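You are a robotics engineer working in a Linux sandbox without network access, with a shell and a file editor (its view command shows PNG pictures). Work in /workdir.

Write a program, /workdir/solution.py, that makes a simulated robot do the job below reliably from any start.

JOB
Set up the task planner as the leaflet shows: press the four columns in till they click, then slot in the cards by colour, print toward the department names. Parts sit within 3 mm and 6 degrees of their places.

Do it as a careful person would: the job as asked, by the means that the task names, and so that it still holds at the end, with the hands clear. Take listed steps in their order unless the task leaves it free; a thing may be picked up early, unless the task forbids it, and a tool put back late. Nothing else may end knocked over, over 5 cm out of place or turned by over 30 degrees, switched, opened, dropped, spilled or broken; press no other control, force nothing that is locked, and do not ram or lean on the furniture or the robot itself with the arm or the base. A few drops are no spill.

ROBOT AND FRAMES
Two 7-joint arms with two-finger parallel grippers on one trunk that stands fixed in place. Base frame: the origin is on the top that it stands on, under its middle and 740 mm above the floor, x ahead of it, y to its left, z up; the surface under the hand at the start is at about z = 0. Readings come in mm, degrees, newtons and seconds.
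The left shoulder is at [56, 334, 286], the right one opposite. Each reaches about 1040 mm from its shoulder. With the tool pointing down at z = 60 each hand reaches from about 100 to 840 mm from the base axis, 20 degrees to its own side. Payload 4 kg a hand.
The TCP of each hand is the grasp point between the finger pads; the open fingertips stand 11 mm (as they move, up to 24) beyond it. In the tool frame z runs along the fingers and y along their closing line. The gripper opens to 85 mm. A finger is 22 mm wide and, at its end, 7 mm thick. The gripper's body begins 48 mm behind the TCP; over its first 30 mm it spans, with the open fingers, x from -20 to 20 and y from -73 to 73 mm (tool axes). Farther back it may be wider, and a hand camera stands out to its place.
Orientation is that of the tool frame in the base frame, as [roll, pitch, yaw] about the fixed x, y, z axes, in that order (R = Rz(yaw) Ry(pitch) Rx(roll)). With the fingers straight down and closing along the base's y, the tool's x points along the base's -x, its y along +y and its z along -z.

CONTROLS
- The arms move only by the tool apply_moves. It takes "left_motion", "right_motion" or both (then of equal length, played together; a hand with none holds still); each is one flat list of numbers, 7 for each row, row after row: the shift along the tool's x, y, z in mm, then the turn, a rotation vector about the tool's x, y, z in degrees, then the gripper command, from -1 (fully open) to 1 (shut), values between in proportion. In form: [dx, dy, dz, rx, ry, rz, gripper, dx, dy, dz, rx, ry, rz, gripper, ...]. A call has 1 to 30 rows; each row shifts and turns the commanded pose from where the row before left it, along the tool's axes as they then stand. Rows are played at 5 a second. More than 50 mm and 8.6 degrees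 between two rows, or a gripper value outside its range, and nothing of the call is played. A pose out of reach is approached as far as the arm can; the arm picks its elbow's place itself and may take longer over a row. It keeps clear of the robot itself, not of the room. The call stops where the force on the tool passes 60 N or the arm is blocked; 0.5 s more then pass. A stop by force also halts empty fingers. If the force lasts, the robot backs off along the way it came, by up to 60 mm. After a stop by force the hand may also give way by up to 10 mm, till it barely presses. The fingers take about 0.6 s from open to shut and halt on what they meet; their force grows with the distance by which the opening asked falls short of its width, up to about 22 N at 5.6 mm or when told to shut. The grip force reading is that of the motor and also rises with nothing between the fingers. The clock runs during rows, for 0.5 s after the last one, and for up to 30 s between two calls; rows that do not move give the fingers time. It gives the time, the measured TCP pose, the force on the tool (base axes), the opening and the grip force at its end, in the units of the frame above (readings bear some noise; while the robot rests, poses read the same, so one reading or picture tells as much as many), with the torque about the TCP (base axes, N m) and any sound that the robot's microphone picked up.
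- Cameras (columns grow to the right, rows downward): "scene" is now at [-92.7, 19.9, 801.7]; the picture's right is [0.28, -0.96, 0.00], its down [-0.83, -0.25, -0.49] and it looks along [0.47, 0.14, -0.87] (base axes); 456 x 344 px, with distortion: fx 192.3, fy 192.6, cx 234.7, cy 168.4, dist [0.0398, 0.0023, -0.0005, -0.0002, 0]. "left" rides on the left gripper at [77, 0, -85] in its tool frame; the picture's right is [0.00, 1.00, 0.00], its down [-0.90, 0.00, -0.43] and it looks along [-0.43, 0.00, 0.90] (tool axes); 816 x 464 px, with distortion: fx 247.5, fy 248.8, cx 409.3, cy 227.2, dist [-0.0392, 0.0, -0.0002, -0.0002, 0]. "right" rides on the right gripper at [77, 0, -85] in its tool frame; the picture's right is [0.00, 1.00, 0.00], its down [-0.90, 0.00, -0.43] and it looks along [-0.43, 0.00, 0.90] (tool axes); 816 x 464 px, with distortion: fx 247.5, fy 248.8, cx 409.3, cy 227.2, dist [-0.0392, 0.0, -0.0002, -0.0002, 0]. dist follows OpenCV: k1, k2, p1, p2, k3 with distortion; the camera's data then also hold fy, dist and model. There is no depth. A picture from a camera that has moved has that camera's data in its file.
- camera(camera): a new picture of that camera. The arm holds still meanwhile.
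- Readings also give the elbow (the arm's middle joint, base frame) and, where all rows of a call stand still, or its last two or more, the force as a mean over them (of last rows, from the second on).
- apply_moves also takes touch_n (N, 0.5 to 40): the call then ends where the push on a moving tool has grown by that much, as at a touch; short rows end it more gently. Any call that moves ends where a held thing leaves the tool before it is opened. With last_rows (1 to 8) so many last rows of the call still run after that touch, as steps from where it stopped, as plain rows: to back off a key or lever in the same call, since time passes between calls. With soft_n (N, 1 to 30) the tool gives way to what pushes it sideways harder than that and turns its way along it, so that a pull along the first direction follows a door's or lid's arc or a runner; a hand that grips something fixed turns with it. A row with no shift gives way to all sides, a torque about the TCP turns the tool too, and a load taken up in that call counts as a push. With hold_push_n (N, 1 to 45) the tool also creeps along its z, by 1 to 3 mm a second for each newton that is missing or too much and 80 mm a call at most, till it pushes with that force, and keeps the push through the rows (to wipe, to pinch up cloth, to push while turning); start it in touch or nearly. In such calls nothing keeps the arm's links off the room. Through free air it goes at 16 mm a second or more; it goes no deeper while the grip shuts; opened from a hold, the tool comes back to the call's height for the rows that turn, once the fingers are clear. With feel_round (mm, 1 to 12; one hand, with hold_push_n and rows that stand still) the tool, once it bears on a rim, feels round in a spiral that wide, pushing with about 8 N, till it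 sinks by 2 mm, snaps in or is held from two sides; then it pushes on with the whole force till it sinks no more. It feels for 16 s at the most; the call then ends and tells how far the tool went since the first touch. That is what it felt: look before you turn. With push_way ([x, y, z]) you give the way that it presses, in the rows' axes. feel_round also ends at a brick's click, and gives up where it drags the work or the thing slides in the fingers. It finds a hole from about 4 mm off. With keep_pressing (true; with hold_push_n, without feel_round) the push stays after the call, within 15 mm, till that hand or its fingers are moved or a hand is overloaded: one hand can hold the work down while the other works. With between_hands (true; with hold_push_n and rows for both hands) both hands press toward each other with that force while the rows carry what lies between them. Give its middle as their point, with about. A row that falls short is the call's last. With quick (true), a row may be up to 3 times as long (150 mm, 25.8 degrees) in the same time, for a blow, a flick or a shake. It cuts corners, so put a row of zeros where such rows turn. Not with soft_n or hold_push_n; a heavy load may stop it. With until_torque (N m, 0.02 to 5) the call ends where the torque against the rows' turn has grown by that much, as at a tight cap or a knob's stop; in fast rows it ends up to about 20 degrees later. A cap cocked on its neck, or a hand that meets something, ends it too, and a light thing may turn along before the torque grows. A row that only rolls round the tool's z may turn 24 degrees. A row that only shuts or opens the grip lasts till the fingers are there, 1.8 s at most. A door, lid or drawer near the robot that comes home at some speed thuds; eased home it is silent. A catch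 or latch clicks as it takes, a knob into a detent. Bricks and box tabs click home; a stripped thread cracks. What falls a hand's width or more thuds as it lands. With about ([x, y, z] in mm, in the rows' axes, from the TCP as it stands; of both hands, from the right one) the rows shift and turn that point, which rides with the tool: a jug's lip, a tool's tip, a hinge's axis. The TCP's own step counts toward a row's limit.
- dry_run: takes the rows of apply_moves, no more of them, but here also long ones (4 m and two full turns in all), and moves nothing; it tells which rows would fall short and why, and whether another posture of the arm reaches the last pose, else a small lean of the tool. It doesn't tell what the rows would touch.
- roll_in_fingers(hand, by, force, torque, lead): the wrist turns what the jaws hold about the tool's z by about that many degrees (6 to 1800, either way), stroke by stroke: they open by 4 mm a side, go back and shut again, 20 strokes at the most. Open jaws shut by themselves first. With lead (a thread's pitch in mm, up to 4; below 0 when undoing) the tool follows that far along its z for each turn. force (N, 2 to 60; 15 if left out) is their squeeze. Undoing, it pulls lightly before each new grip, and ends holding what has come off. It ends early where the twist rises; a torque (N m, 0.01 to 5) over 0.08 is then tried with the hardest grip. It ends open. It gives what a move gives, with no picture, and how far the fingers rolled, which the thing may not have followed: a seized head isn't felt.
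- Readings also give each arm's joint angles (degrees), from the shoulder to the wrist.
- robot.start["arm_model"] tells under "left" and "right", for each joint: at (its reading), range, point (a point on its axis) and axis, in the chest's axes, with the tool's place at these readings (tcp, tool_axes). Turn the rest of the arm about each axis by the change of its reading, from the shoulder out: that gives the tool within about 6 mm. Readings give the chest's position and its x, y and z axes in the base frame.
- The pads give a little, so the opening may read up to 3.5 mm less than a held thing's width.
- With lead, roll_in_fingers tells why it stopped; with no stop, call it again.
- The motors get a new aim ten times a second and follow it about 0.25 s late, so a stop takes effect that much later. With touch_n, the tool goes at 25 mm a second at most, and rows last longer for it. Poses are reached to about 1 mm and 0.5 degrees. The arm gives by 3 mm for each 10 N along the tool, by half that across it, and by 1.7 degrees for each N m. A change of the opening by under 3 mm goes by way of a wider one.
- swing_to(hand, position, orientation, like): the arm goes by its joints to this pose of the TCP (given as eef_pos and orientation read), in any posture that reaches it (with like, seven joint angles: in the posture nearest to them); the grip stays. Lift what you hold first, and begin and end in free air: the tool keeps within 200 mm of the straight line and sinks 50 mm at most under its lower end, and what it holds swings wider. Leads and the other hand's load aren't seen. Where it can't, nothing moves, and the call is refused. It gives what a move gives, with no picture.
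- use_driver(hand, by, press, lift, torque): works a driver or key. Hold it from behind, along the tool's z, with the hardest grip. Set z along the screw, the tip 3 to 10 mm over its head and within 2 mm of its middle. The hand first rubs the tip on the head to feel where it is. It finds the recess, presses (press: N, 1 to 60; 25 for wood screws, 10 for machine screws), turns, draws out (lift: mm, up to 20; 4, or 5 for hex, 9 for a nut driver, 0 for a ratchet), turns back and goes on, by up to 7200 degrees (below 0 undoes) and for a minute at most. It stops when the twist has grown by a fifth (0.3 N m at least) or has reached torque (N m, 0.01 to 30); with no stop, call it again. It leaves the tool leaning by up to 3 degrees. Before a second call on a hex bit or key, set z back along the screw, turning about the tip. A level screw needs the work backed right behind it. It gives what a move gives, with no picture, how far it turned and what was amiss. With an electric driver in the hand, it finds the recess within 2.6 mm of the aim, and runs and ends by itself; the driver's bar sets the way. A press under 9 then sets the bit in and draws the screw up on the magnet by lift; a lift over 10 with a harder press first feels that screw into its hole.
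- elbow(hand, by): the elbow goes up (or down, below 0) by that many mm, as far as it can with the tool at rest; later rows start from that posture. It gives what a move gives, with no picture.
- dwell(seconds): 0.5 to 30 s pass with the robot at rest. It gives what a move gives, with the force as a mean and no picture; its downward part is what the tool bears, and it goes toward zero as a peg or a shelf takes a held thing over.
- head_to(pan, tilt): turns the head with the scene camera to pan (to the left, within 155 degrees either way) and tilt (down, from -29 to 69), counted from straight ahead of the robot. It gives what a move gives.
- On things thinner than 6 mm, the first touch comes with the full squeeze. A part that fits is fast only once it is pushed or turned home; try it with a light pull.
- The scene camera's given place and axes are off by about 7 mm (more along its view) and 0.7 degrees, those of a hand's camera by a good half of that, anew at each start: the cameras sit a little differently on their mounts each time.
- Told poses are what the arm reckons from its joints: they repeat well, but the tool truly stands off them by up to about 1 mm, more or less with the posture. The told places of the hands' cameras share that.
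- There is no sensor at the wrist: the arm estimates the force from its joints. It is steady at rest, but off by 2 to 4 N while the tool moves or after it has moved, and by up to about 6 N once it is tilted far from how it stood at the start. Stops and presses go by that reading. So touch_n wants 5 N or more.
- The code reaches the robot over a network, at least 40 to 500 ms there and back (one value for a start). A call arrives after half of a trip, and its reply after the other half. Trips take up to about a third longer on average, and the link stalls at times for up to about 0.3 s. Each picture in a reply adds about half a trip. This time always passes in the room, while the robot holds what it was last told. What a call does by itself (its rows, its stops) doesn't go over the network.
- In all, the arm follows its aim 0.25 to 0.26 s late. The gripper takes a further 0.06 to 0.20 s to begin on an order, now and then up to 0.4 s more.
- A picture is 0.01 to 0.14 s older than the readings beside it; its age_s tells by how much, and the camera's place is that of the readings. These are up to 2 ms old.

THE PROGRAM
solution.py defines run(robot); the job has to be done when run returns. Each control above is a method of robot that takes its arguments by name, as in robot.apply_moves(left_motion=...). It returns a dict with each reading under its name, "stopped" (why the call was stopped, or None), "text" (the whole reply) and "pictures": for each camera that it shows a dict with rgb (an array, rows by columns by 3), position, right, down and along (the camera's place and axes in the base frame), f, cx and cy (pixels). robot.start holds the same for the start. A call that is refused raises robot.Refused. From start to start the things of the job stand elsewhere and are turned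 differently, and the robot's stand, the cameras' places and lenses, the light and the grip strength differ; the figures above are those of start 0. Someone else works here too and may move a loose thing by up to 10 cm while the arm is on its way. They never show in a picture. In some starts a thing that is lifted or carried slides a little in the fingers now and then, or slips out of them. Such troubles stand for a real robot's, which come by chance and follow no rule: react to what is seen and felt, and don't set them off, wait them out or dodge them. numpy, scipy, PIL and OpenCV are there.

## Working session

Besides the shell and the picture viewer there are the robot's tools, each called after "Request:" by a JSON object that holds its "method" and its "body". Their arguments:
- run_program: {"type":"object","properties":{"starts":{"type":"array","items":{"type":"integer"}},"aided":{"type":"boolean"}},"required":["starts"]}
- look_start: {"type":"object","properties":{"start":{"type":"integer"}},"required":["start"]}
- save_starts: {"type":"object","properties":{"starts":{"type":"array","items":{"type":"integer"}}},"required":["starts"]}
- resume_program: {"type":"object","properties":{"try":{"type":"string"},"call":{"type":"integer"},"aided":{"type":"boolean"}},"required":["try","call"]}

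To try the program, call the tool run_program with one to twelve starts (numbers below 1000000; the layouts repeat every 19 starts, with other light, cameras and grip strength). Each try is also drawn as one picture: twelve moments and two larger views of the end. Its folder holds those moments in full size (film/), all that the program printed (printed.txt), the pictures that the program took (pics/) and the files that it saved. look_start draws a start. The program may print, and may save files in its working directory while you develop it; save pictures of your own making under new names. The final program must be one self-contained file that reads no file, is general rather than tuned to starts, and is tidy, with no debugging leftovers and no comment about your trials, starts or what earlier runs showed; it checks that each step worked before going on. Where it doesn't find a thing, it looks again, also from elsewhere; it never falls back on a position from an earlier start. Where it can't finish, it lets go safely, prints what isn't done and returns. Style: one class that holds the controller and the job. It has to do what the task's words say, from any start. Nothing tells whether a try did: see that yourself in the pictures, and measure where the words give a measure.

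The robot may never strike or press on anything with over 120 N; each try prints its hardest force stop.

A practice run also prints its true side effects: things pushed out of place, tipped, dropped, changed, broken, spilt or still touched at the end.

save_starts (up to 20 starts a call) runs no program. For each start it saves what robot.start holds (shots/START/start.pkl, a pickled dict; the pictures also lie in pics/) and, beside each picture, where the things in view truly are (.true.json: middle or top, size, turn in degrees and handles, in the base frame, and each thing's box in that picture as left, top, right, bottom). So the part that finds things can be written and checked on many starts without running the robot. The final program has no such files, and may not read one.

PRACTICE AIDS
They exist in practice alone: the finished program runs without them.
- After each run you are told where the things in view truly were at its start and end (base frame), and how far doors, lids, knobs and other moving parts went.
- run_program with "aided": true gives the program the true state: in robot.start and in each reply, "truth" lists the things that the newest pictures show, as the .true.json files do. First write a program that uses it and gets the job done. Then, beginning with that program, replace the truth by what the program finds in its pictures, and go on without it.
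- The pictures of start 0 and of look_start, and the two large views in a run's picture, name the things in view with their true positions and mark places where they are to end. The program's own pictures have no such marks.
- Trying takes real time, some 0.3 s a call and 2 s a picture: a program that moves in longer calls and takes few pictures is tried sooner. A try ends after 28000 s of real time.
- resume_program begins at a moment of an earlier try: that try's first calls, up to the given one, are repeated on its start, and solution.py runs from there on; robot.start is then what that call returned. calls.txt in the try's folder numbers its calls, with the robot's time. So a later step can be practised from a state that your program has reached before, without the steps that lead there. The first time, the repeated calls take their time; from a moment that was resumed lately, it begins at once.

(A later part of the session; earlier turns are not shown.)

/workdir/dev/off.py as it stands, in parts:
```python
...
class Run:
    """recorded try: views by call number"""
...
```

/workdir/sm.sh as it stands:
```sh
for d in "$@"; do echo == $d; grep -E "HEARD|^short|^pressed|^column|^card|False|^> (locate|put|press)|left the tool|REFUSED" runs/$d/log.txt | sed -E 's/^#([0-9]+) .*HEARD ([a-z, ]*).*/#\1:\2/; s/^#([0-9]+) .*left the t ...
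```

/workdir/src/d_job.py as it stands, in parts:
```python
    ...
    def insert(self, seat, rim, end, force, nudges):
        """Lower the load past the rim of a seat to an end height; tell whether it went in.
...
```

Request:
{"method": "run_program", "body": {"starts": [24,36,11,16,18,33,19,20,21,22], "aided": true}}

```text
start 24: the program ran to its end; ended at 1015 s after 528 calls; force stops 0; side effects: none; picture: runs/017_start24/film.png
truly, at the start (base frame, mm): planner base middle [348.0, 168.0, 8.0], turned -96.0 degrees; red planner card middle [251.0, -118.0, 36.0], turned -84.0 degrees; yellow planner card middle [193.0, -194.0, 36.0], turned -84.0 degrees; blue planner card middle [310.0, -42.0, 36.0], turned -84.0 degrees; green planner card middle [225.0, -191.0, 36.0], turned -84.0 degrees; red planner card middle [179.0, -55.0, 36.0], turned -84.0 degrees; red planner card middle [284.0, -115.0, 36.0], turned -84.0 degrees; green planner card middle [324.0, -181.0, 36.0], turned -84.0 degrees; yellow planner card middle [212.0, -52.0, 36.0], turned -84.0 degrees; yellow planner card middle [258.0, -188.0, 36.0], turned -84.0 degrees; blue planner card middle [186.0, -125.0, 36.0], turned -84.0 degrees; green planner card middle [317.0, -112.0, 36.0], turned -84.0 degrees; green planner card middle [244.0, -48.0, 36.0], turned -84.0 degrees; blue planner card middle [291.0, -184.0, 36.0], turned -84.0 degrees; yellow planner card middle [219.0, -121.0, 36.0], turned -84.0 degrees; red planner card middle [277.0, -45.0, 36.0], turned -84.0 degrees
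truly, at the end (base frame, mm): planner base middle [348.0, 168.0, 8.0], turned -96.0 degrees; red planner card middle [380.0, 201.0, 72.0], turned -96.0 degrees; yellow planner card middle [314.0, 135.0, 44.0], turned -96.0 degrees; blue planner card middle [330.0, 278.0, 44.0], turned -96.0 degrees; green planner card middle [335.0, 60.0, 58.0], turned -96.0 degrees; red planner card middle [417.0, 269.0, 86.0], turned -96.0 degrees; red planner card middle [387.0, 272.0, 72.0], turned -97.0 degrees; green planner card middle [392.0, 55.0, 86.0], turned -97.0 degrees; yellow planner card middle [359.0, 276.0, 58.0], turned -96.0 degrees; yellow planner card middle [364.0, 57.0, 72.0], turned -98.0 degrees; blue planner card middle [401.0, 126.0, 86.0], turned -96.0 degrees; green planner card middle [372.0, 129.0, 72.0], turned -96.0 degrees; green planner card middle [342.0, 133.0, 58.0], turned -96.0 degrees; blue planner card middle [351.0, 203.0, 58.0], turned -96.0 degrees; yellow planner card middle [409.0, 198.0, 86.0], turned -96.0 degrees; red planner card middle [306.0, 64.0, 44.0], turned -97.0 degrees
The planner is set up.
real 1011 cpu 54 MB 289 sim 1015.2 calls 528 {'snap': 4, 'short': 20, 'locate_': 1, 'press_at': 4, 'REFUSED': 1}

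start 36: the program ran to its end; ended at 1152 s after 575 calls; force stops 0; side effects: none; picture: runs/017_start36/film.png
truly, at the start (base frame, mm): planner base middle [273.0, 115.0, 8.0], turned 160.0 degrees; red planner card middle [303.0, -176.0, 36.0], turned -84.0 degrees; yellow planner card middle [245.0, -253.0, 36.0], turned -84.0 degrees; blue planner card middle [360.0, -99.0, 36.0], turned -84.0 degrees; green planner card middle [277.0, -249.0, 36.0], turned -84.0 degrees; red planner card middle [229.0, -113.0, 36.0], turned -84.0 degrees; red planner card middle [335.0, -172.0, 36.0], turned -84.0 degrees; green planner card middle [376.0, -238.0, 36.0], turned -84.0 degrees; yellow planner card middle [262.0, -110.0, 36.0], turned -84.0 degrees; yellow planner card middle [310.0, -245.0, 36.0], turned -84.0 degrees; blue planner card middle [237.0, -183.0, 36.0], turned -84.0 degrees; green planner card middle [368.0, -169.0, 36.0], turned -84.0 degrees; green planner card middle [295.0, -106.0, 36.0], turned -84.0 degrees; blue planner card middle [343.0, -242.0, 36.0], turned -84.0 degrees; yellow planner card middle [270.0, -179.0, 36.0], turned -84.0 degrees; red planner card middle [328.0, -103.0, 36.0], turned -84.0 degrees
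truly, at the end (base frame, mm): planner base middle [273.0, 115.0, 8.0], turned 160.0 degrees; red planner card middle [296.0, 76.0, 72.0], turned 160.0 degrees; yellow planner card middle [248.0, 155.0, 44.0], turned 160.0 degrees; blue planner card middle [306.0, 104.0, 58.0], turned 160.0 degrees; green planner card middle [239.0, 127.0, 58.0], turned 160.0 degrees; red planner card middle [355.0, 24.0, 86.0], turned 160.0 degrees; red planner card middle [180.0, 179.0, 44.0], turned 161.0 degrees; green planner card middle [229.0, 100.0, 72.0], turned 161.0 degrees; yellow planner card middle [287.0, 49.0, 86.0], turned 160.0 degrees; yellow planner card middle [161.0, 125.0, 72.0], turned 160.0 degrees; blue planner card middle [219.0, 73.0, 86.0], turned 160.0 degrees; green planner card middle [171.0, 152.0, 58.0], turned 160.0 degrees; green planner card middle [152.0, 98.0, 86.0], turned 161.0 degrees; blue planner card middle [384.0, 106.0, 44.0], turned 161.0 degrees; yellow planner card middle [374.0, 79.0, 58.0], turned 160.0 degrees; red planner card middle [365.0, 52.0, 72.0], turned 161.0 degrees
The planner is set up.
real 1131 cpu 61 MB 289 sim 1151.9 calls 575 {'snap': 5, 'pop': 1, 'left the tool': 1, 'pick False': 1, 'short': 24, 'locate_': 1, 'press_at': 5}

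start 11: the program ran to its end; ended at 1070 s after 534 calls; force stops 0; side effects: none; picture: runs/017_start11/film.png
truly, at the start (base frame, mm): planner base middle [364.0, 123.0, 8.0], turned -85.0 degrees; red planner card middle [307.0, -171.0, 36.0], turned -84.0 degrees; yellow planner card middle [249.0, -247.0, 36.0], turned -84.0 degrees; blue planner card middle [366.0, -94.0, 36.0], turned -84.0 degrees; green planner card middle [282.0, -244.0, 36.0], turned -84.0 degrees; red planner card middle [234.0, -108.0, 36.0], turned -84.0 degrees; red planner card middle [340.0, -167.0, 36.0], turned -84.0 degrees; green planner card middle [380.0, -233.0, 36.0], turned -84.0 degrees; yellow planner card middle [267.0, -104.0, 36.0], turned -84.0 degrees; yellow planner card middle [314.0, -240.0, 36.0], turned -84.0 degrees; blue planner card middle [242.0, -177.0, 36.0], turned -84.0 degrees; green planner card middle [373.0, -164.0, 36.0], turned -84.0 degrees; green planner card middle [300.0, -101.0, 36.0], turned -84.0 degrees; blue planner card middle [347.0, -237.0, 36.0], turned -84.0 degrees; yellow planner card middle [274.0, -174.0, 36.0], turned -84.0 degrees; red planner card middle [333.0, -98.0, 36.0], turned -84.0 degrees
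truly, at the end (base frame, mm): planner base middle [364.0, 123.0, 8.0], turned -85.0 degrees; red planner card middle [344.0, 13.0, 44.0], turned -85.0 degrees; yellow planner card middle [338.0, 84.0, 44.0], turned -85.0 degrees; blue planner card middle [359.0, 158.0, 58.0], turned -85.0 degrees; green planner card middle [431.0, 21.0, 86.0], turned -85.0 degrees; red planner card middle [410.0, 236.0, 86.0], turned -84.0 degrees; red planner card middle [381.0, 233.0, 72.0], turned -85.0 degrees; green planner card middle [395.0, 90.0, 72.0], turned -85.0 degrees; yellow planner card middle [402.0, 18.0, 72.0], turned -85.0 degrees; yellow planner card middle [417.0, 165.0, 86.0], turned -85.0 degrees; blue planner card middle [324.0, 227.0, 44.0], turned -85.0 degrees; green planner card middle [373.0, 16.0, 58.0], turned -85.0 degrees; green planner card middle [366.0, 88.0, 58.0], turned -85.0 degrees; blue planner card middle [424.0, 92.0, 86.0], turned -85.0 degrees; yellow planner card middle [352.0, 231.0, 58.0], turned -85.0 degrees; red planner card middle [388.0, 162.0, 72.0], turned -84.0 degrees
The planner is set up.
real 1031 cpu 52 MB 285 sim 1069.5 calls 534 {'snap': 6, 'pop': 2, 'short': 19, 'locate_': 1, 'press_at': 6}

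start 16: the program ran to its end; ended at 395 s after 166 calls; force stops 0; side effects: none; picture: runs/017_start16/film.png
truly, at the start (base frame, mm): planner base middle [331.0, 114.0, 8.0], turned -8.0 degrees; red planner card middle [299.0, -176.0, 36.0], turned -88.0 degrees; yellow planner card middle [235.0, -248.0, 36.0], turned -88.0 degrees; blue planner card middle [363.0, -105.0, 36.0], turned -88.0 degrees; green planner card middle [268.0, -247.0, 36.0], turned -88.0 degrees; red planner card middle [231.0, -108.0, 36.0], turned -88.0 degrees; red planner card middle [332.0, -175.0, 36.0], turned -88.0 degrees; green planner card middle [367.0, -244.0, 36.0], turned -88.0 degrees; yellow planner card middle [264.0, -107.0, 36.0], turned -88.0 degrees; yellow planner card middle [301.0, -246.0, 36.0], turned -88.0 degrees; blue planner card middle [233.0, -178.0, 36.0], turned -88.0 degrees; green planner card middle [365.0, -175.0, 36.0], turned -88.0 degrees; green planner card middle [297.0, -106.0, 36.0], turned -88.0 degrees; blue planner card middle [334.0, -245.0, 36.0], turned -88.0 degrees; yellow planner card middle [266.0, -177.0, 36.0], turned -88.0 degrees; red planner card middle [330.0, -105.0, 36.0], turned -88.0 degrees
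truly, at the end (base frame, mm): planner base middle [331.0, 114.0, 8.0], turned -8.0 degrees; red planner card middle [299.0, -176.0, 36.0], turned -88.0 degrees; yellow planner card middle [235.0, -248.0, 36.0], turned -88.0 degrees; blue planner card middle [363.0, -105.0, 36.0], turned -88.0 degrees; green planner card middle [268.0, -247.0, 36.0], turned -88.0 degrees; red planner card middle [231.0, -108.0, 36.0], turned -88.0 degrees; red planner card middle [332.0, -175.0, 36.0], turned -88.0 degrees; green planner card middle [367.0, -244.0, 36.0], turned -88.0 degrees; yellow planner card middle [264.0, -107.0, 36.0], turned -88.0 degrees; yellow planner card middle [301.0, -246.0, 36.0], turned -88.0 degrees; blue planner card middle [233.0, -178.0, 36.0], turned -88.0 degrees; green planner card middle [365.0, -175.0, 36.0], turned -88.0 degrees; green planner card middle [297.0, -106.0, 36.0], turned -88.0 degrees; blue planner card middle [334.0, -245.0, 36.0], turned -88.0 degrees; yellow planner card middle [266.0, -177.0, 36.0], turned -88.0 degrees; red planner card middle [330.0, -105.0, 36.0], turned -88.0 degrees
Stopped: loose columns not found
Not done: no column in pocket 1; no column in pocket 2; no cards slotted in
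real 388 cpu 32 MB 290 sim 394.9 calls 166 {'snap': 3, 'pop': 1, 'left the tool': 1, 'insert False': 1, 'short': 2, 'locate_': 3, 'press_at': 1}

start 18: the program ran to its end; ended at 994 s after 534 calls; force stops 0; side effects: none; picture: runs/017_start18/film.png
truly, at the start (base frame, mm): planner base middle [378.0, 128.0, 8.0], turned -90.0 degrees; red planner card middle [305.0, -160.0, 36.0], turned -91.0 degrees; yellow planner card middle [238.0, -229.0, 36.0], turned -91.0 degrees; blue planner card middle [372.0, -90.0, 36.0], turned -91.0 degrees; green planner card middle [271.0, -229.0, 36.0], turned -91.0 degrees; red planner card middle [240.0, -89.0, 36.0], turned -91.0 degrees; red planner card middle [338.0, -160.0, 36.0], turned -91.0 degrees; green planner card middle [370.0, -230.0, 36.0], turned -91.0 degrees; yellow planner card middle [273.0, -89.0, 36.0], turned -91.0 degrees; yellow planner card middle [304.0, -230.0, 36.0], turned -91.0 degrees; blue planner card middle [239.0, -159.0, 36.0], turned -91.0 degrees; green planner card middle [371.0, -160.0, 36.0], turned -91.0 degrees; green planner card middle [306.0, -90.0, 36.0], turned -91.0 degrees; blue planner card middle [337.0, -230.0, 36.0], turned -91.0 degrees; yellow planner card middle [272.0, -159.0, 36.0], turned -91.0 degrees; red planner card middle [339.0, -90.0, 36.0], turned -91.0 degrees
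truly, at the end (base frame, mm): planner base middle [378.0, 128.0, 8.0], turned -90.0 degrees; red planner card middle [407.0, 163.0, 72.0], turned -90.0 degrees; yellow planner card middle [378.0, 235.0, 58.0], turned -90.0 degrees; blue planner card middle [436.0, 91.0, 86.0], turned -90.0 degrees; green planner card middle [377.0, 91.0, 58.0], turned -90.0 degrees; red planner card middle [348.0, 19.0, 44.0], turned -90.0 degrees; red planner card middle [436.0, 235.0, 86.0], turned -90.0 degrees; green planner card middle [435.0, 20.0, 86.0], turned -90.0 degrees; yellow planner card middle [348.0, 91.0, 44.0], turned -90.0 degrees; yellow planner card middle [435.0, 163.0, 86.0], turned -90.0 degrees; blue planner card middle [378.0, 163.0, 58.0], turned -90.0 degrees; green planner card middle [406.0, 92.0, 72.0], turned -90.0 degrees; green planner card middle [377.0, 19.0, 58.0], turned -90.0 degrees; blue planner card middle [348.0, 236.0, 44.0], turned -90.0 degrees; yellow planner card middle [406.0, 19.0, 72.0], turned -90.0 degrees; red planner card middle [407.0, 235.0, 72.0], turned -90.0 degrees
The planner is set up.
real 1005 cpu 53 MB 288 sim 994.3 calls 534 {'snap': 6, 'pop': 2, 'short': 19, 'locate_': 1, 'press_at': 6}

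start 33: the program ran to its end; ended at 1007 s after 540 calls; force stops 0; side effects: none; picture: runs/017_start33/film.png
truly, at the start (base frame, mm): planner base middle [359.0, 123.0, 8.0], turned -82.0 degrees; red planner card middle [298.0, -189.0, 36.0], turned -87.0 degrees; yellow planner card middle [236.0, -263.0, 36.0], turned -87.0 degrees; blue planner card middle [361.0, -116.0, 36.0], turned -87.0 degrees; green planner card middle [269.0, -261.0, 36.0], turned -87.0 degrees; red planner card middle [229.0, -123.0, 36.0], turned -87.0 degrees; red planner card middle [331.0, -188.0, 36.0], turned -87.0 degrees; green planner card middle [368.0, -256.0, 36.0], turned -87.0 degrees; yellow planner card middle [262.0, -121.0, 36.0], turned -87.0 degrees; yellow planner card middle [302.0, -259.0, 36.0], turned -87.0 degrees; blue planner card middle [232.0, -193.0, 36.0], turned -87.0 degrees; green planner card middle [364.0, -186.0, 36.0], turned -87.0 degrees; green planner card middle [295.0, -120.0, 36.0], turned -87.0 degrees; blue planner card middle [335.0, -258.0, 36.0], turned -87.0 degrees; yellow planner card middle [265.0, -191.0, 36.0], turned -87.0 degrees; red planner card middle [328.0, -118.0, 36.0], turned -87.0 degrees
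truly, at the end (base frame, mm): planner base middle [359.0, 123.0, 8.0], turned -82.0 degrees; red planner card middle [372.0, 234.0, 72.0], turned -82.0 degrees; yellow planner card middle [335.0, 84.0, 44.0], turned -82.0 degrees; blue planner card middle [315.0, 227.0, 44.0], turned -82.0 degrees; green planner card middle [392.0, 92.0, 72.0], turned -82.0 degrees; red planner card middle [401.0, 238.0, 86.0], turned -82.0 degrees; red planner card middle [345.0, 12.0, 44.0], turned -82.0 degrees; green planner card middle [431.0, 24.0, 86.0], turned -82.0 degrees; yellow planner card middle [343.0, 230.0, 58.0], turned -82.0 degrees; yellow planner card middle [411.0, 167.0, 86.0], turned -82.0 degrees; blue planner card middle [354.0, 158.0, 58.0], turned -82.0 degrees; green planner card middle [363.0, 87.0, 58.0], turned -82.0 degrees; green planner card middle [373.0, 17.0, 58.0], turned -82.0 degrees; blue planner card middle [421.0, 95.0, 86.0], turned -82.0 degrees; yellow planner card middle [402.0, 20.0, 72.0], turned -82.0 degrees; red planner card middle [382.0, 163.0, 72.0], turned -83.0 degrees
The planner is set up.
real 1023 cpu 52 MB 289 sim 1006.6 calls 540 {'snap': 6, 'pop': 2, 'short': 19, 'locate_': 1, 'press_at': 6}

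start 19: the program ran to its end; ended at 1234 s after 553 calls; force stops 0; side effects: none; picture: runs/017_start19/film.png
truly, at the start (base frame, mm): planner base middle [286.0, 140.0, 8.0], turned 170.0 degrees; red planner card middle [296.0, -151.0, 36.0], turned -96.0 degrees; yellow planner card middle [224.0, -215.0, 36.0], turned -96.0 degrees; blue planner card middle [369.0, -88.0, 36.0], turned -96.0 degrees; green planner card middle [257.0, -218.0, 36.0], turned -96.0 degrees; red planner card middle [238.0, -75.0, 36.0], turned -96.0 degrees; red planner card middle [329.0, -155.0, 36.0], turned -96.0 degrees; green planner card middle [355.0, -228.0, 36.0], turned -96.0 degrees; yellow planner card middle [270.0, -79.0, 36.0], turned -96.0 degrees; yellow planner card middle [289.0, -221.0, 36.0], turned -96.0 degrees; blue planner card middle [231.0, -145.0, 36.0], turned -96.0 degrees; green planner card middle [362.0, -158.0, 36.0], turned -96.0 degrees; green planner card middle [303.0, -82.0, 36.0], turned -96.0 degrees; blue planner card middle [322.0, -224.0, 36.0], turned -96.0 degrees; yellow planner card middle [264.0, -148.0, 36.0], turned -96.0 degrees; red planner card middle [336.0, -85.0, 36.0], turned -96.0 degrees
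truly, at the end (base frame, mm): planner base middle [286.0, 140.0, 8.0], turned 170.0 degrees; red planner card middle [387.0, 93.0, 72.0], turned 170.0 degrees; yellow planner card middle [256.0, 175.0, 44.0], turned 169.0 degrees; blue planner card middle [322.0, 134.0, 58.0], turned 169.0 degrees; green planner card middle [170.0, 103.0, 86.0], turned 170.0 degrees; red planner card middle [316.0, 105.0, 72.0], turned 169.0 degrees; green planner card middle [246.0, 118.0, 72.0], turned 169.0 degrees; yellow planner card middle [393.0, 121.0, 58.0], turned 170.0 degrees; yellow planner card middle [311.0, 77.0, 86.0], turned 169.0 degrees; blue planner card middle [241.0, 90.0, 86.0], turned 169.0 degrees; green planner card middle [251.0, 148.0, 58.0], turned 170.0 degrees; green planner card middle [180.0, 160.0, 58.0], turned 169.0 degrees; blue planner card middle [398.0, 150.0, 44.0], turned 170.0 degrees; yellow planner card middle [175.0, 131.0, 72.0], turned 169.0 degrees; red planner card middle [186.0, 189.0, 44.0], turned 169.0 degrees; slotted column middle [390.0, 107.0, 50.0], turned 170.0 degrees
The planner is set up.
real 1184 cpu 61 MB 288 sim 1233.6 calls 553 {'snap': 6, 'pop': 2, 'left the tool': 1, 'pick False': 1, 'short': 20, 'locate_': 1, 'press_at': 6}

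start 20: the program ran to its end; ended at 1083 s after 541 calls; force stops 0; side effects: none; picture: runs/017_start20/film.png
truly, at the start (base frame, mm): planner base middle [336.0, 153.0, 8.0], turned -180.0 degrees; red planner card middle [301.0, -166.0, 36.0], turned -98.0 degrees; yellow planner card middle [226.0, -226.0, 36.0], turned -98.0 degrees; blue planner card middle [376.0, -106.0, 36.0], turned -98.0 degrees; green planner card middle [258.0, -231.0, 36.0], turned -98.0 degrees; red planner card middle [246.0, -87.0, 36.0], turned -98.0 degrees; red planner card middle [334.0, -171.0, 36.0], turned -98.0 degrees; green planner card middle [356.0, -245.0, 36.0], turned -98.0 degrees; yellow planner card middle [278.0, -92.0, 36.0], turned -98.0 degrees; yellow planner card middle [291.0, -235.0, 36.0], turned -98.0 degrees; blue planner card middle [236.0, -156.0, 36.0], turned -98.0 degrees; green planner card middle [366.0, -176.0, 36.0], turned -98.0 degrees; green planner card middle [311.0, -97.0, 36.0], turned -98.0 degrees; blue planner card middle [324.0, -240.0, 36.0], turned -98.0 degrees; yellow planner card middle [268.0, -161.0, 36.0], turned -98.0 degrees; red planner card middle [344.0, -102.0, 36.0], turned -98.0 degrees
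truly, at the end (base frame, mm): planner base middle [336.0, 153.0, 8.0], turned -180.0 degrees; yellow planner card middle [228.0, 124.0, 72.0], turned -180.0 degrees; green planner card middle [228.0, 154.0, 58.0], turned -180.0 degrees; red planner card middle [372.0, 125.0, 72.0], turned -179.0 degrees; green planner card middle [300.0, 125.0, 72.0], turned -179.0 degrees; yellow planner card middle [299.0, 182.0, 44.0], turned -179.0 degrees; yellow planner card middle [372.0, 96.0, 86.0], turned -179.0 degrees; blue planner card middle [301.0, 95.0, 86.0], turned -179.0 degrees; green planner card middle [300.0, 153.0, 58.0], turned -180.0 degrees; green planner card middle [228.0, 95.0, 86.0], turned -179.0 degrees; blue planner card middle [372.0, 154.0, 58.0], turned -180.0 degrees; red planner card middle [228.0, 182.0, 44.0], turned -180.0 degrees; slotted column middle [444.0, 140.0, 50.0], turned -179.0 degrees; slotted column middle [300.0, 139.0, 50.0], turned -180.0 degrees; slotted column middle [228.0, 139.0, 50.0], turned -180.0 degrees; slotted column middle [372.0, 140.0, 50.0], turned -180.0 degrees
The planner is set up.
real 1072 cpu 56 MB 288 sim 1083.2 calls 541 {'snap': 6, 'pop': 2, 'short': 19, 'locate_': 1, 'press_at': 6}

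start 21: the program ran to its end; ended at 1120 s after 543 calls; force stops 0; side effects: none; picture: runs/017_start21/film.png
truly, at the start (base frame, mm): planner base middle [309.0, 110.0, 8.0], turned -161.0 degrees; red planner card middle [300.0, -195.0, 36.0], turned -91.0 degrees; yellow planner card middle [232.0, -264.0, 36.0], turned -91.0 degrees; blue planner card middle [367.0, -126.0, 36.0], turned -91.0 degrees; green planner card middle [265.0, -264.0, 36.0], turned -91.0 degrees; red planner card middle [235.0, -124.0, 36.0], turned -91.0 degrees; red planner card middle [333.0, -196.0, 36.0], turned -91.0 degrees; green planner card middle [364.0, -266.0, 36.0], turned -91.0 degrees; yellow planner card middle [268.0, -124.0, 36.0], turned -91.0 degrees; yellow planner card middle [298.0, -265.0, 36.0], turned -91.0 degrees; blue planner card middle [234.0, -194.0, 36.0], turned -91.0 degrees; green planner card middle [366.0, -196.0, 36.0], turned -91.0 degrees; green planner card middle [301.0, -125.0, 36.0], turned -91.0 degrees; blue planner card middle [331.0, -266.0, 36.0], turned -91.0 degrees; yellow planner card middle [267.0, -194.0, 36.0], turned -91.0 degrees; red planner card middle [334.0, -126.0, 36.0], turned -91.0 degrees
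truly, at the end (base frame, mm): planner base middle [309.0, 110.0, 8.0], turned -161.0 degrees; red planner card middle [198.0, 104.0, 44.0], turned -161.0 degrees; green planner card middle [274.0, 100.0, 58.0], turned -161.0 degrees; green planner card middle [285.0, 72.0, 72.0], turned -161.0 degrees; yellow planner card middle [216.0, 50.0, 72.0], turned -161.0 degrees; blue planner card middle [402.0, 173.0, 44.0], turned -162.0 degrees; green planner card middle [225.0, 22.0, 86.0], turned -161.0 degrees; green planner card middle [207.0, 77.0, 58.0], turned -162.0 degrees; blue planner card middle [294.0, 45.0, 86.0], turned -161.0 degrees; yellow planner card middle [362.0, 68.0, 86.0], turned -161.0 degrees; slotted column middle [348.0, 109.0, 50.0], turned -161.0 degrees; slotted column middle [280.0, 86.0, 50.0], turned -161.0 degrees; slotted column middle [416.0, 132.0, 50.0], turned -161.0 degrees; slotted column middle [211.0, 63.0, 50.0], turned -161.0 degrees; yellow plug middle [244.0, -536.0, 6.0], turned 0.0 degrees; red plug middle [205.0, -518.0, 6.0], turned 0.0 degrees
The planner is set up.
real 1091 cpu 56 MB 289 sim 1119.9 calls 543 {'snap': 7, 'pop': 3, 'short': 19, 'locate_': 1, 'press_at': 7}

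start 22: the program ran to its end; ended at 1160 s after 568 calls; force stops 0; side effects: none; picture: runs/017_start22/film.png
truly, at the start (base frame, mm): planner base middle [310.0, 167.0, 8.0], turned -89.0 degrees; red planner card middle [256.0, -131.0, 36.0], turned -94.0 degrees; yellow planner card middle [185.0, -196.0, 36.0], turned -94.0 degrees; blue planner card middle [327.0, -66.0, 36.0], turned -94.0 degrees; green planner card middle [218.0, -199.0, 36.0], turned -94.0 degrees; red planner card middle [195.0, -57.0, 36.0], turned -94.0 degrees; red planner card middle [289.0, -134.0, 36.0], turned -94.0 degrees; green planner card middle [317.0, -206.0, 36.0], turned -94.0 degrees; yellow planner card middle [228.0, -59.0, 36.0], turned -94.0 degrees; yellow planner card middle [251.0, -201.0, 36.0], turned -94.0 degrees; blue planner card middle [190.0, -127.0, 36.0], turned -94.0 degrees; green planner card middle [322.0, -136.0, 36.0], turned -94.0 degrees; green planner card middle [261.0, -62.0, 36.0], turned -94.0 degrees; blue planner card middle [284.0, -204.0, 36.0], turned -94.0 degrees; yellow planner card middle [223.0, -129.0, 36.0], turned -94.0 degrees; red planner card middle [294.0, -64.0, 36.0], turned -94.0 degrees
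truly, at the end (base frame, mm): planner base middle [310.0, 167.0, 8.0], turned -90.0 degrees; red planner card middle [337.0, 202.0, 72.0], turned -89.0 degrees; yellow planner card middle [308.0, 275.0, 58.0], turned -89.0 degrees; blue planner card middle [367.0, 131.0, 86.0], turned -89.0 degrees; green planner card middle [310.0, 59.0, 58.0], turned -90.0 degrees; red planner card middle [281.0, 58.0, 44.0], turned -89.0 degrees; red planner card middle [365.0, 275.0, 86.0], turned -89.0 degrees; green planner card middle [367.0, 59.0, 86.0], turned -89.0 degrees; yellow planner card middle [338.0, 59.0, 72.0], turned -89.0 degrees; yellow planner card middle [280.0, 130.0, 44.0], turned -90.0 degrees; blue planner card middle [279.0, 274.0, 44.0], turned -89.0 degrees; green planner card middle [338.0, 131.0, 72.0], turned -90.0 degrees; green planner card middle [309.0, 131.0, 58.0], turned -90.0 degrees; blue planner card middle [308.0, 202.0, 58.0], turned -89.0 degrees; yellow planner card middle [367.0, 203.0, 86.0], turned -90.0 degrees; red planner card middle [337.0, 275.0, 72.0], turned -89.0 degrees
The planner is set up.
real 1132 cpu 59 MB 288 sim 1160.4 calls 568 {'snap': 7, 'pop': 3, 'short': 20, 'locate_': 1, 'press_at': 9}
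```

```bash
cd /workdir; sh sm.sh 017_start16 017_start36 017_start22 017_start19 017_start24; grep -B12 -A32 "left the tool" runs/017_start16/log.txt | grep -v "fit grey" | cut -c1-200; python3 -c "
import sys; sys.path.insert(0,'dev')
from off import *
r=Run('017_start16'); print(r.cams[-18:])
T={}
for i,k in enumerate(r.rec):
    if isinstance(k[2],dict) and i>115:
        for t in k[2].get('truth',[]):
            if 'column' in t['name']: T[tuple(t['centre'])]=i,t['yaw'],t['tilt']
print(T)"
```

```text
== 017_start16
locate_cards | column 2 t15. #71:snap s0.3 | column 3 #94:snap s-0.5 #95:pop press_at #104:snap p-2.8T | column 1 #118:LOST insert False put_back locate_planner locate_columns find_columns False find_columns False [246.7 477.1 6.7 0.8 -0.5 170.5] find_columns False [246.8 477.3 6.6 0.6 -0.5 170.5] find_columns False [246.8 477.3 6.6 0.6 -0.5 170.5] find_columns False [247. 477.3 6.8 0.5 -0.2 170.6] find_columns False [247. 477.3 6.8 0.5 -0.2 170.6] find_columns False [246.8 477.7 6.9 -0. -0.3 170.6] find_columns False [246.8 477.7 6.9 -0. -0.3 170.6] find_columns False [246.8 477.7 6.9 -0. -0.3 170.6] find_columns False [246.8 477.7 6.9 -0. -0.3 170.6] find_columns False [246.8 477.7 6.9 -0. -0.3 170.6] find_columns False [246.8 477.7 6.9 -0. -0.3 170.6] find_columns False [246.8 477.7 6.9 -0. -0.3 170.6] put_back 
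== 017_start36
locate_cards | column 3 t15. #70:snap s0.2 | column 2 #84:LOST pick False #104:snap s-0.4 | column 1 #126:snap s-0.2 | column  t5. #148:snap s-0.3 #149:pop press_at #158:snap p-2.5T press_at p-1.9T press_at p-1.8T press_at p-1.8T press_at p-2.1T | c03 s17.9 p-0.9T | c13 s29.0 s17.5 p-1.1T | c23 s18.4 p-1.6T | c33 s30.4 s30.6 s30.6 s31.8 s17.8 p-1.9T | c02 s18.0 p-1.1T | c12 s17.9 p-1.1T | c22 s18.0 p-1.2T | c32 t-5. s18.6 p-1.3T | c01 s17.7 p-1.6T | c11 s17.8 p-1.8T | c21 s17.9 p-1.6T | c31 t10. s17.9 p-2.2T | c0 s18.3 p-1.4T | c2 s17.4 p-1.5T | c3 t15. s18.6 p-2.1T put_back 
== 017_start22
locate_cards | column 3 t20. #70:snap s0.5 | column 2 #93:snap s-0.4 #94:pop press_at #103:snap p-1.7T | column 1 #124:snap s0.1 | column  #147:snap s-0.1 #148:pop press_at #157:snap p-2.1T press_at p-1.0T press_at p-1.4T press_at p-1.9T press_at p-1.9T | c03 s18.3 p-0.8T | c13 s18.2 p-1.0T | c23 #254:pop s27.4 s17.8 p-1.2T press_at p-1.8T press_at p-1.8T press_at #286:snap p-1.5T | c33 s18.3 p-1.5T | c02 s17.5 p-0.7T | c12 s17.9 p-0.9T | c22 s17.6 p-0.8T | c32 s17.3 p-0.8T | c01 t5. s17.8 p-1.1T | c11 s18.0 p-1.0T | c21 s18.0 p-0.8T | c31 s18.1 p-0.8T | c0 t20. s18.1 p-1.5T | c2 s18.2 p-0.9T | c3 s18.0 p-1.3T put_back 
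== 017_start19
locate_cards | column 3 t20. #70:snap s0.5 | column 2 #92:snap s-0.7 #93:pop press_at #102:snap p-2.1T | column 1 t5. #123:snap s-0.1 #124:pop press_at #133:snap p-1.9T | column  #155:snap s0.5 press_at p-1.3T press_at p-1.5T press_at p-1.5T press_at p-1.7T | c03 s17.8 p-0.5T | c13 s17.7 p-1.1T | c23 s17.7 p-1.3T | c33 s18.0 p-1.6T | c02 s18.3 p-1.4T | c12 s17.8 p-1.1T | c22 s18.5 p-0.8T | c32 t-5. s17.9 p-1.1T | c01 s18.0 p-1.8T | c11 s18.6 p-1.2T | c21 s18.6 p-1.1T | c31 t15. s17.2 p-1.4T | c0 s18.1 p-0.7T | c2 s17.6 p-0.8T | c3 t20. pick False #525:LOST s29.3 s17.9 p-1.2T put_back 
== 017_start24
locate_cards | column 3 t-35. R s5.0 #81:snap s-1.3 | column 2 t20. #104:snap s0.4 | column 1 #126:snap s0.1 | column  #149:snap s0.0 press_at p-1.2T press_at p-1.1T press_at p-1.6T press_at p-1.3T | c03 s16.9 p-0.9T | c13 s18.1 p-0.8T | c23 s17.4 p-1.1T | c33 s17.6 p-1.3T | c02 s17.9 p-0.8T | c12 s17.8 p-0.7T | c22 s17.9 p-0.4T | c32 s17.9 p-0.3T | c01 s18.2 p-0.6T | c11 s18.0 p-0.7T | c21 s18.5 p-0.8T | c31 s17.9 p-0.7T | c0 s18.2 p-0.8T | c2 s18.5 p-0.9T | c3 s19.0 p-1.3T put_back 
#110 camera 
#111 apply 3  t 237.10 [458.1 535.7 116.4] F [-0.2 -0.2 -0.1] o 72.30   
#112 camera 
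< sight True
#113 apply 3  t 238.60 [458.4 536.1 111.6] F [ 0.7 -0.7  1.1] o 72.30   
#114 apply 12 8 t 241.60 [458.3 536.7  66.2] F [ 0.  -2.5  2.1] o 72.30   
#115 apply 4  t 243.30 [458.4 536.9  66.5] F [-0.2 -3.   1.8] o 56.10   
#116 apply 7  t 245.30 [457.7 536.4 117. ] F [ 0.2 -1.5  1.4] o 56.10   
< pick True
#117 apply 4  t 246.70 [457.5 536.3 201.3] F [ 0.8 -0.9  0.5] o 56.10   
#118 swing 0  t 252.30 [428.3 277.2 204.5] F [-0.2 -1.8  1.1] o 0.00 J [  8  17  -2 107   4  58 -37]  STOP stopped (left hand): the held thing left the tool; the commanded pose is now the measured one
#119 swing 0  t 257.90 [298.  140.5 198.5] F [-0.3 -2.3 -0.3] o 0.00 J [ 27   8 -13 120   2  52  56]  
#120 apply 2  t 258.90 [298.1 140.6 198.4] F [-0.1 -2.3 -0.1] o 0.00   
< insert False
> put_back
> locate_planner
#121 swing 0  t 264.50 [327.4 127.4 257.7] F [-0.8 -2.7  0.8] o 0.00 J [ 30   7  -8 108   1  64 -38]  
#122 apply 2  t 265.60 [327.3 127.5 257.8] F [-0.4 -2.5  0.7] o 0.00   
#123 camera 
   fit planner 0.89 [-0.5  0.4 -0.6  0.1 -0.  -0. ]
< find_base True
> locate_columns
#124 swing 0  t 270.40 [342.8 504.2 257.6] F [ 0.9 -2.2  3.1] o 0.00 J [-40   7  -9 109   1  64  30]  
#125 apply 2  t 271.40 [342.9 504.2 257.5] F [ 0.6 -2.2  3.1] o 0.00   
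#126 camera 
< find_columns False
#127 swing 0  t 279.00 [305.6 542.1 257.6] F [ 1.1 -2.5  2.2] o 0.00 J [-43   6  -2 110   0  64 -97]  
#128 apply 2  t 280.00 [305.6 542.1 257.6] F [ 1.  -2.5  2.1] o 0.00   
#129 camera 
< find_columns False [246.7 477.1   6.7   0.8  -0.5 170.5]
#130 swing 0  t 291.30 [354.3 423.7 257.5] F [ 1.  -1.   0.7] o 0.00 J [-32   4 -15 112   1  64 101]  
#131 apply 2  t 292.30 [354.3 423.7 257.5] F [ 0.8 -0.9  0.6] o 0.00   
#132 camera 
< find_columns False [246.8 477.3   6.6   0.6  -0.5 170.5]
#133 swing 0  t 299.90 [407.6 583.2 257.7] F [ 1.6 -2.3  0.2] o 0.00 J [-43  20 -10  92   3  68 -19]  
#134 apply 2  t 300.90 [407.6 583.1 257.7] F [ 1.8 -2.1  0.3] o 0.00   
#135 camera 
[102, 110, 112, 123, 126, 129, 132, 135, 138, 141, 144, 147, 150, 153, 156, 159, 162, 165]
{}
```

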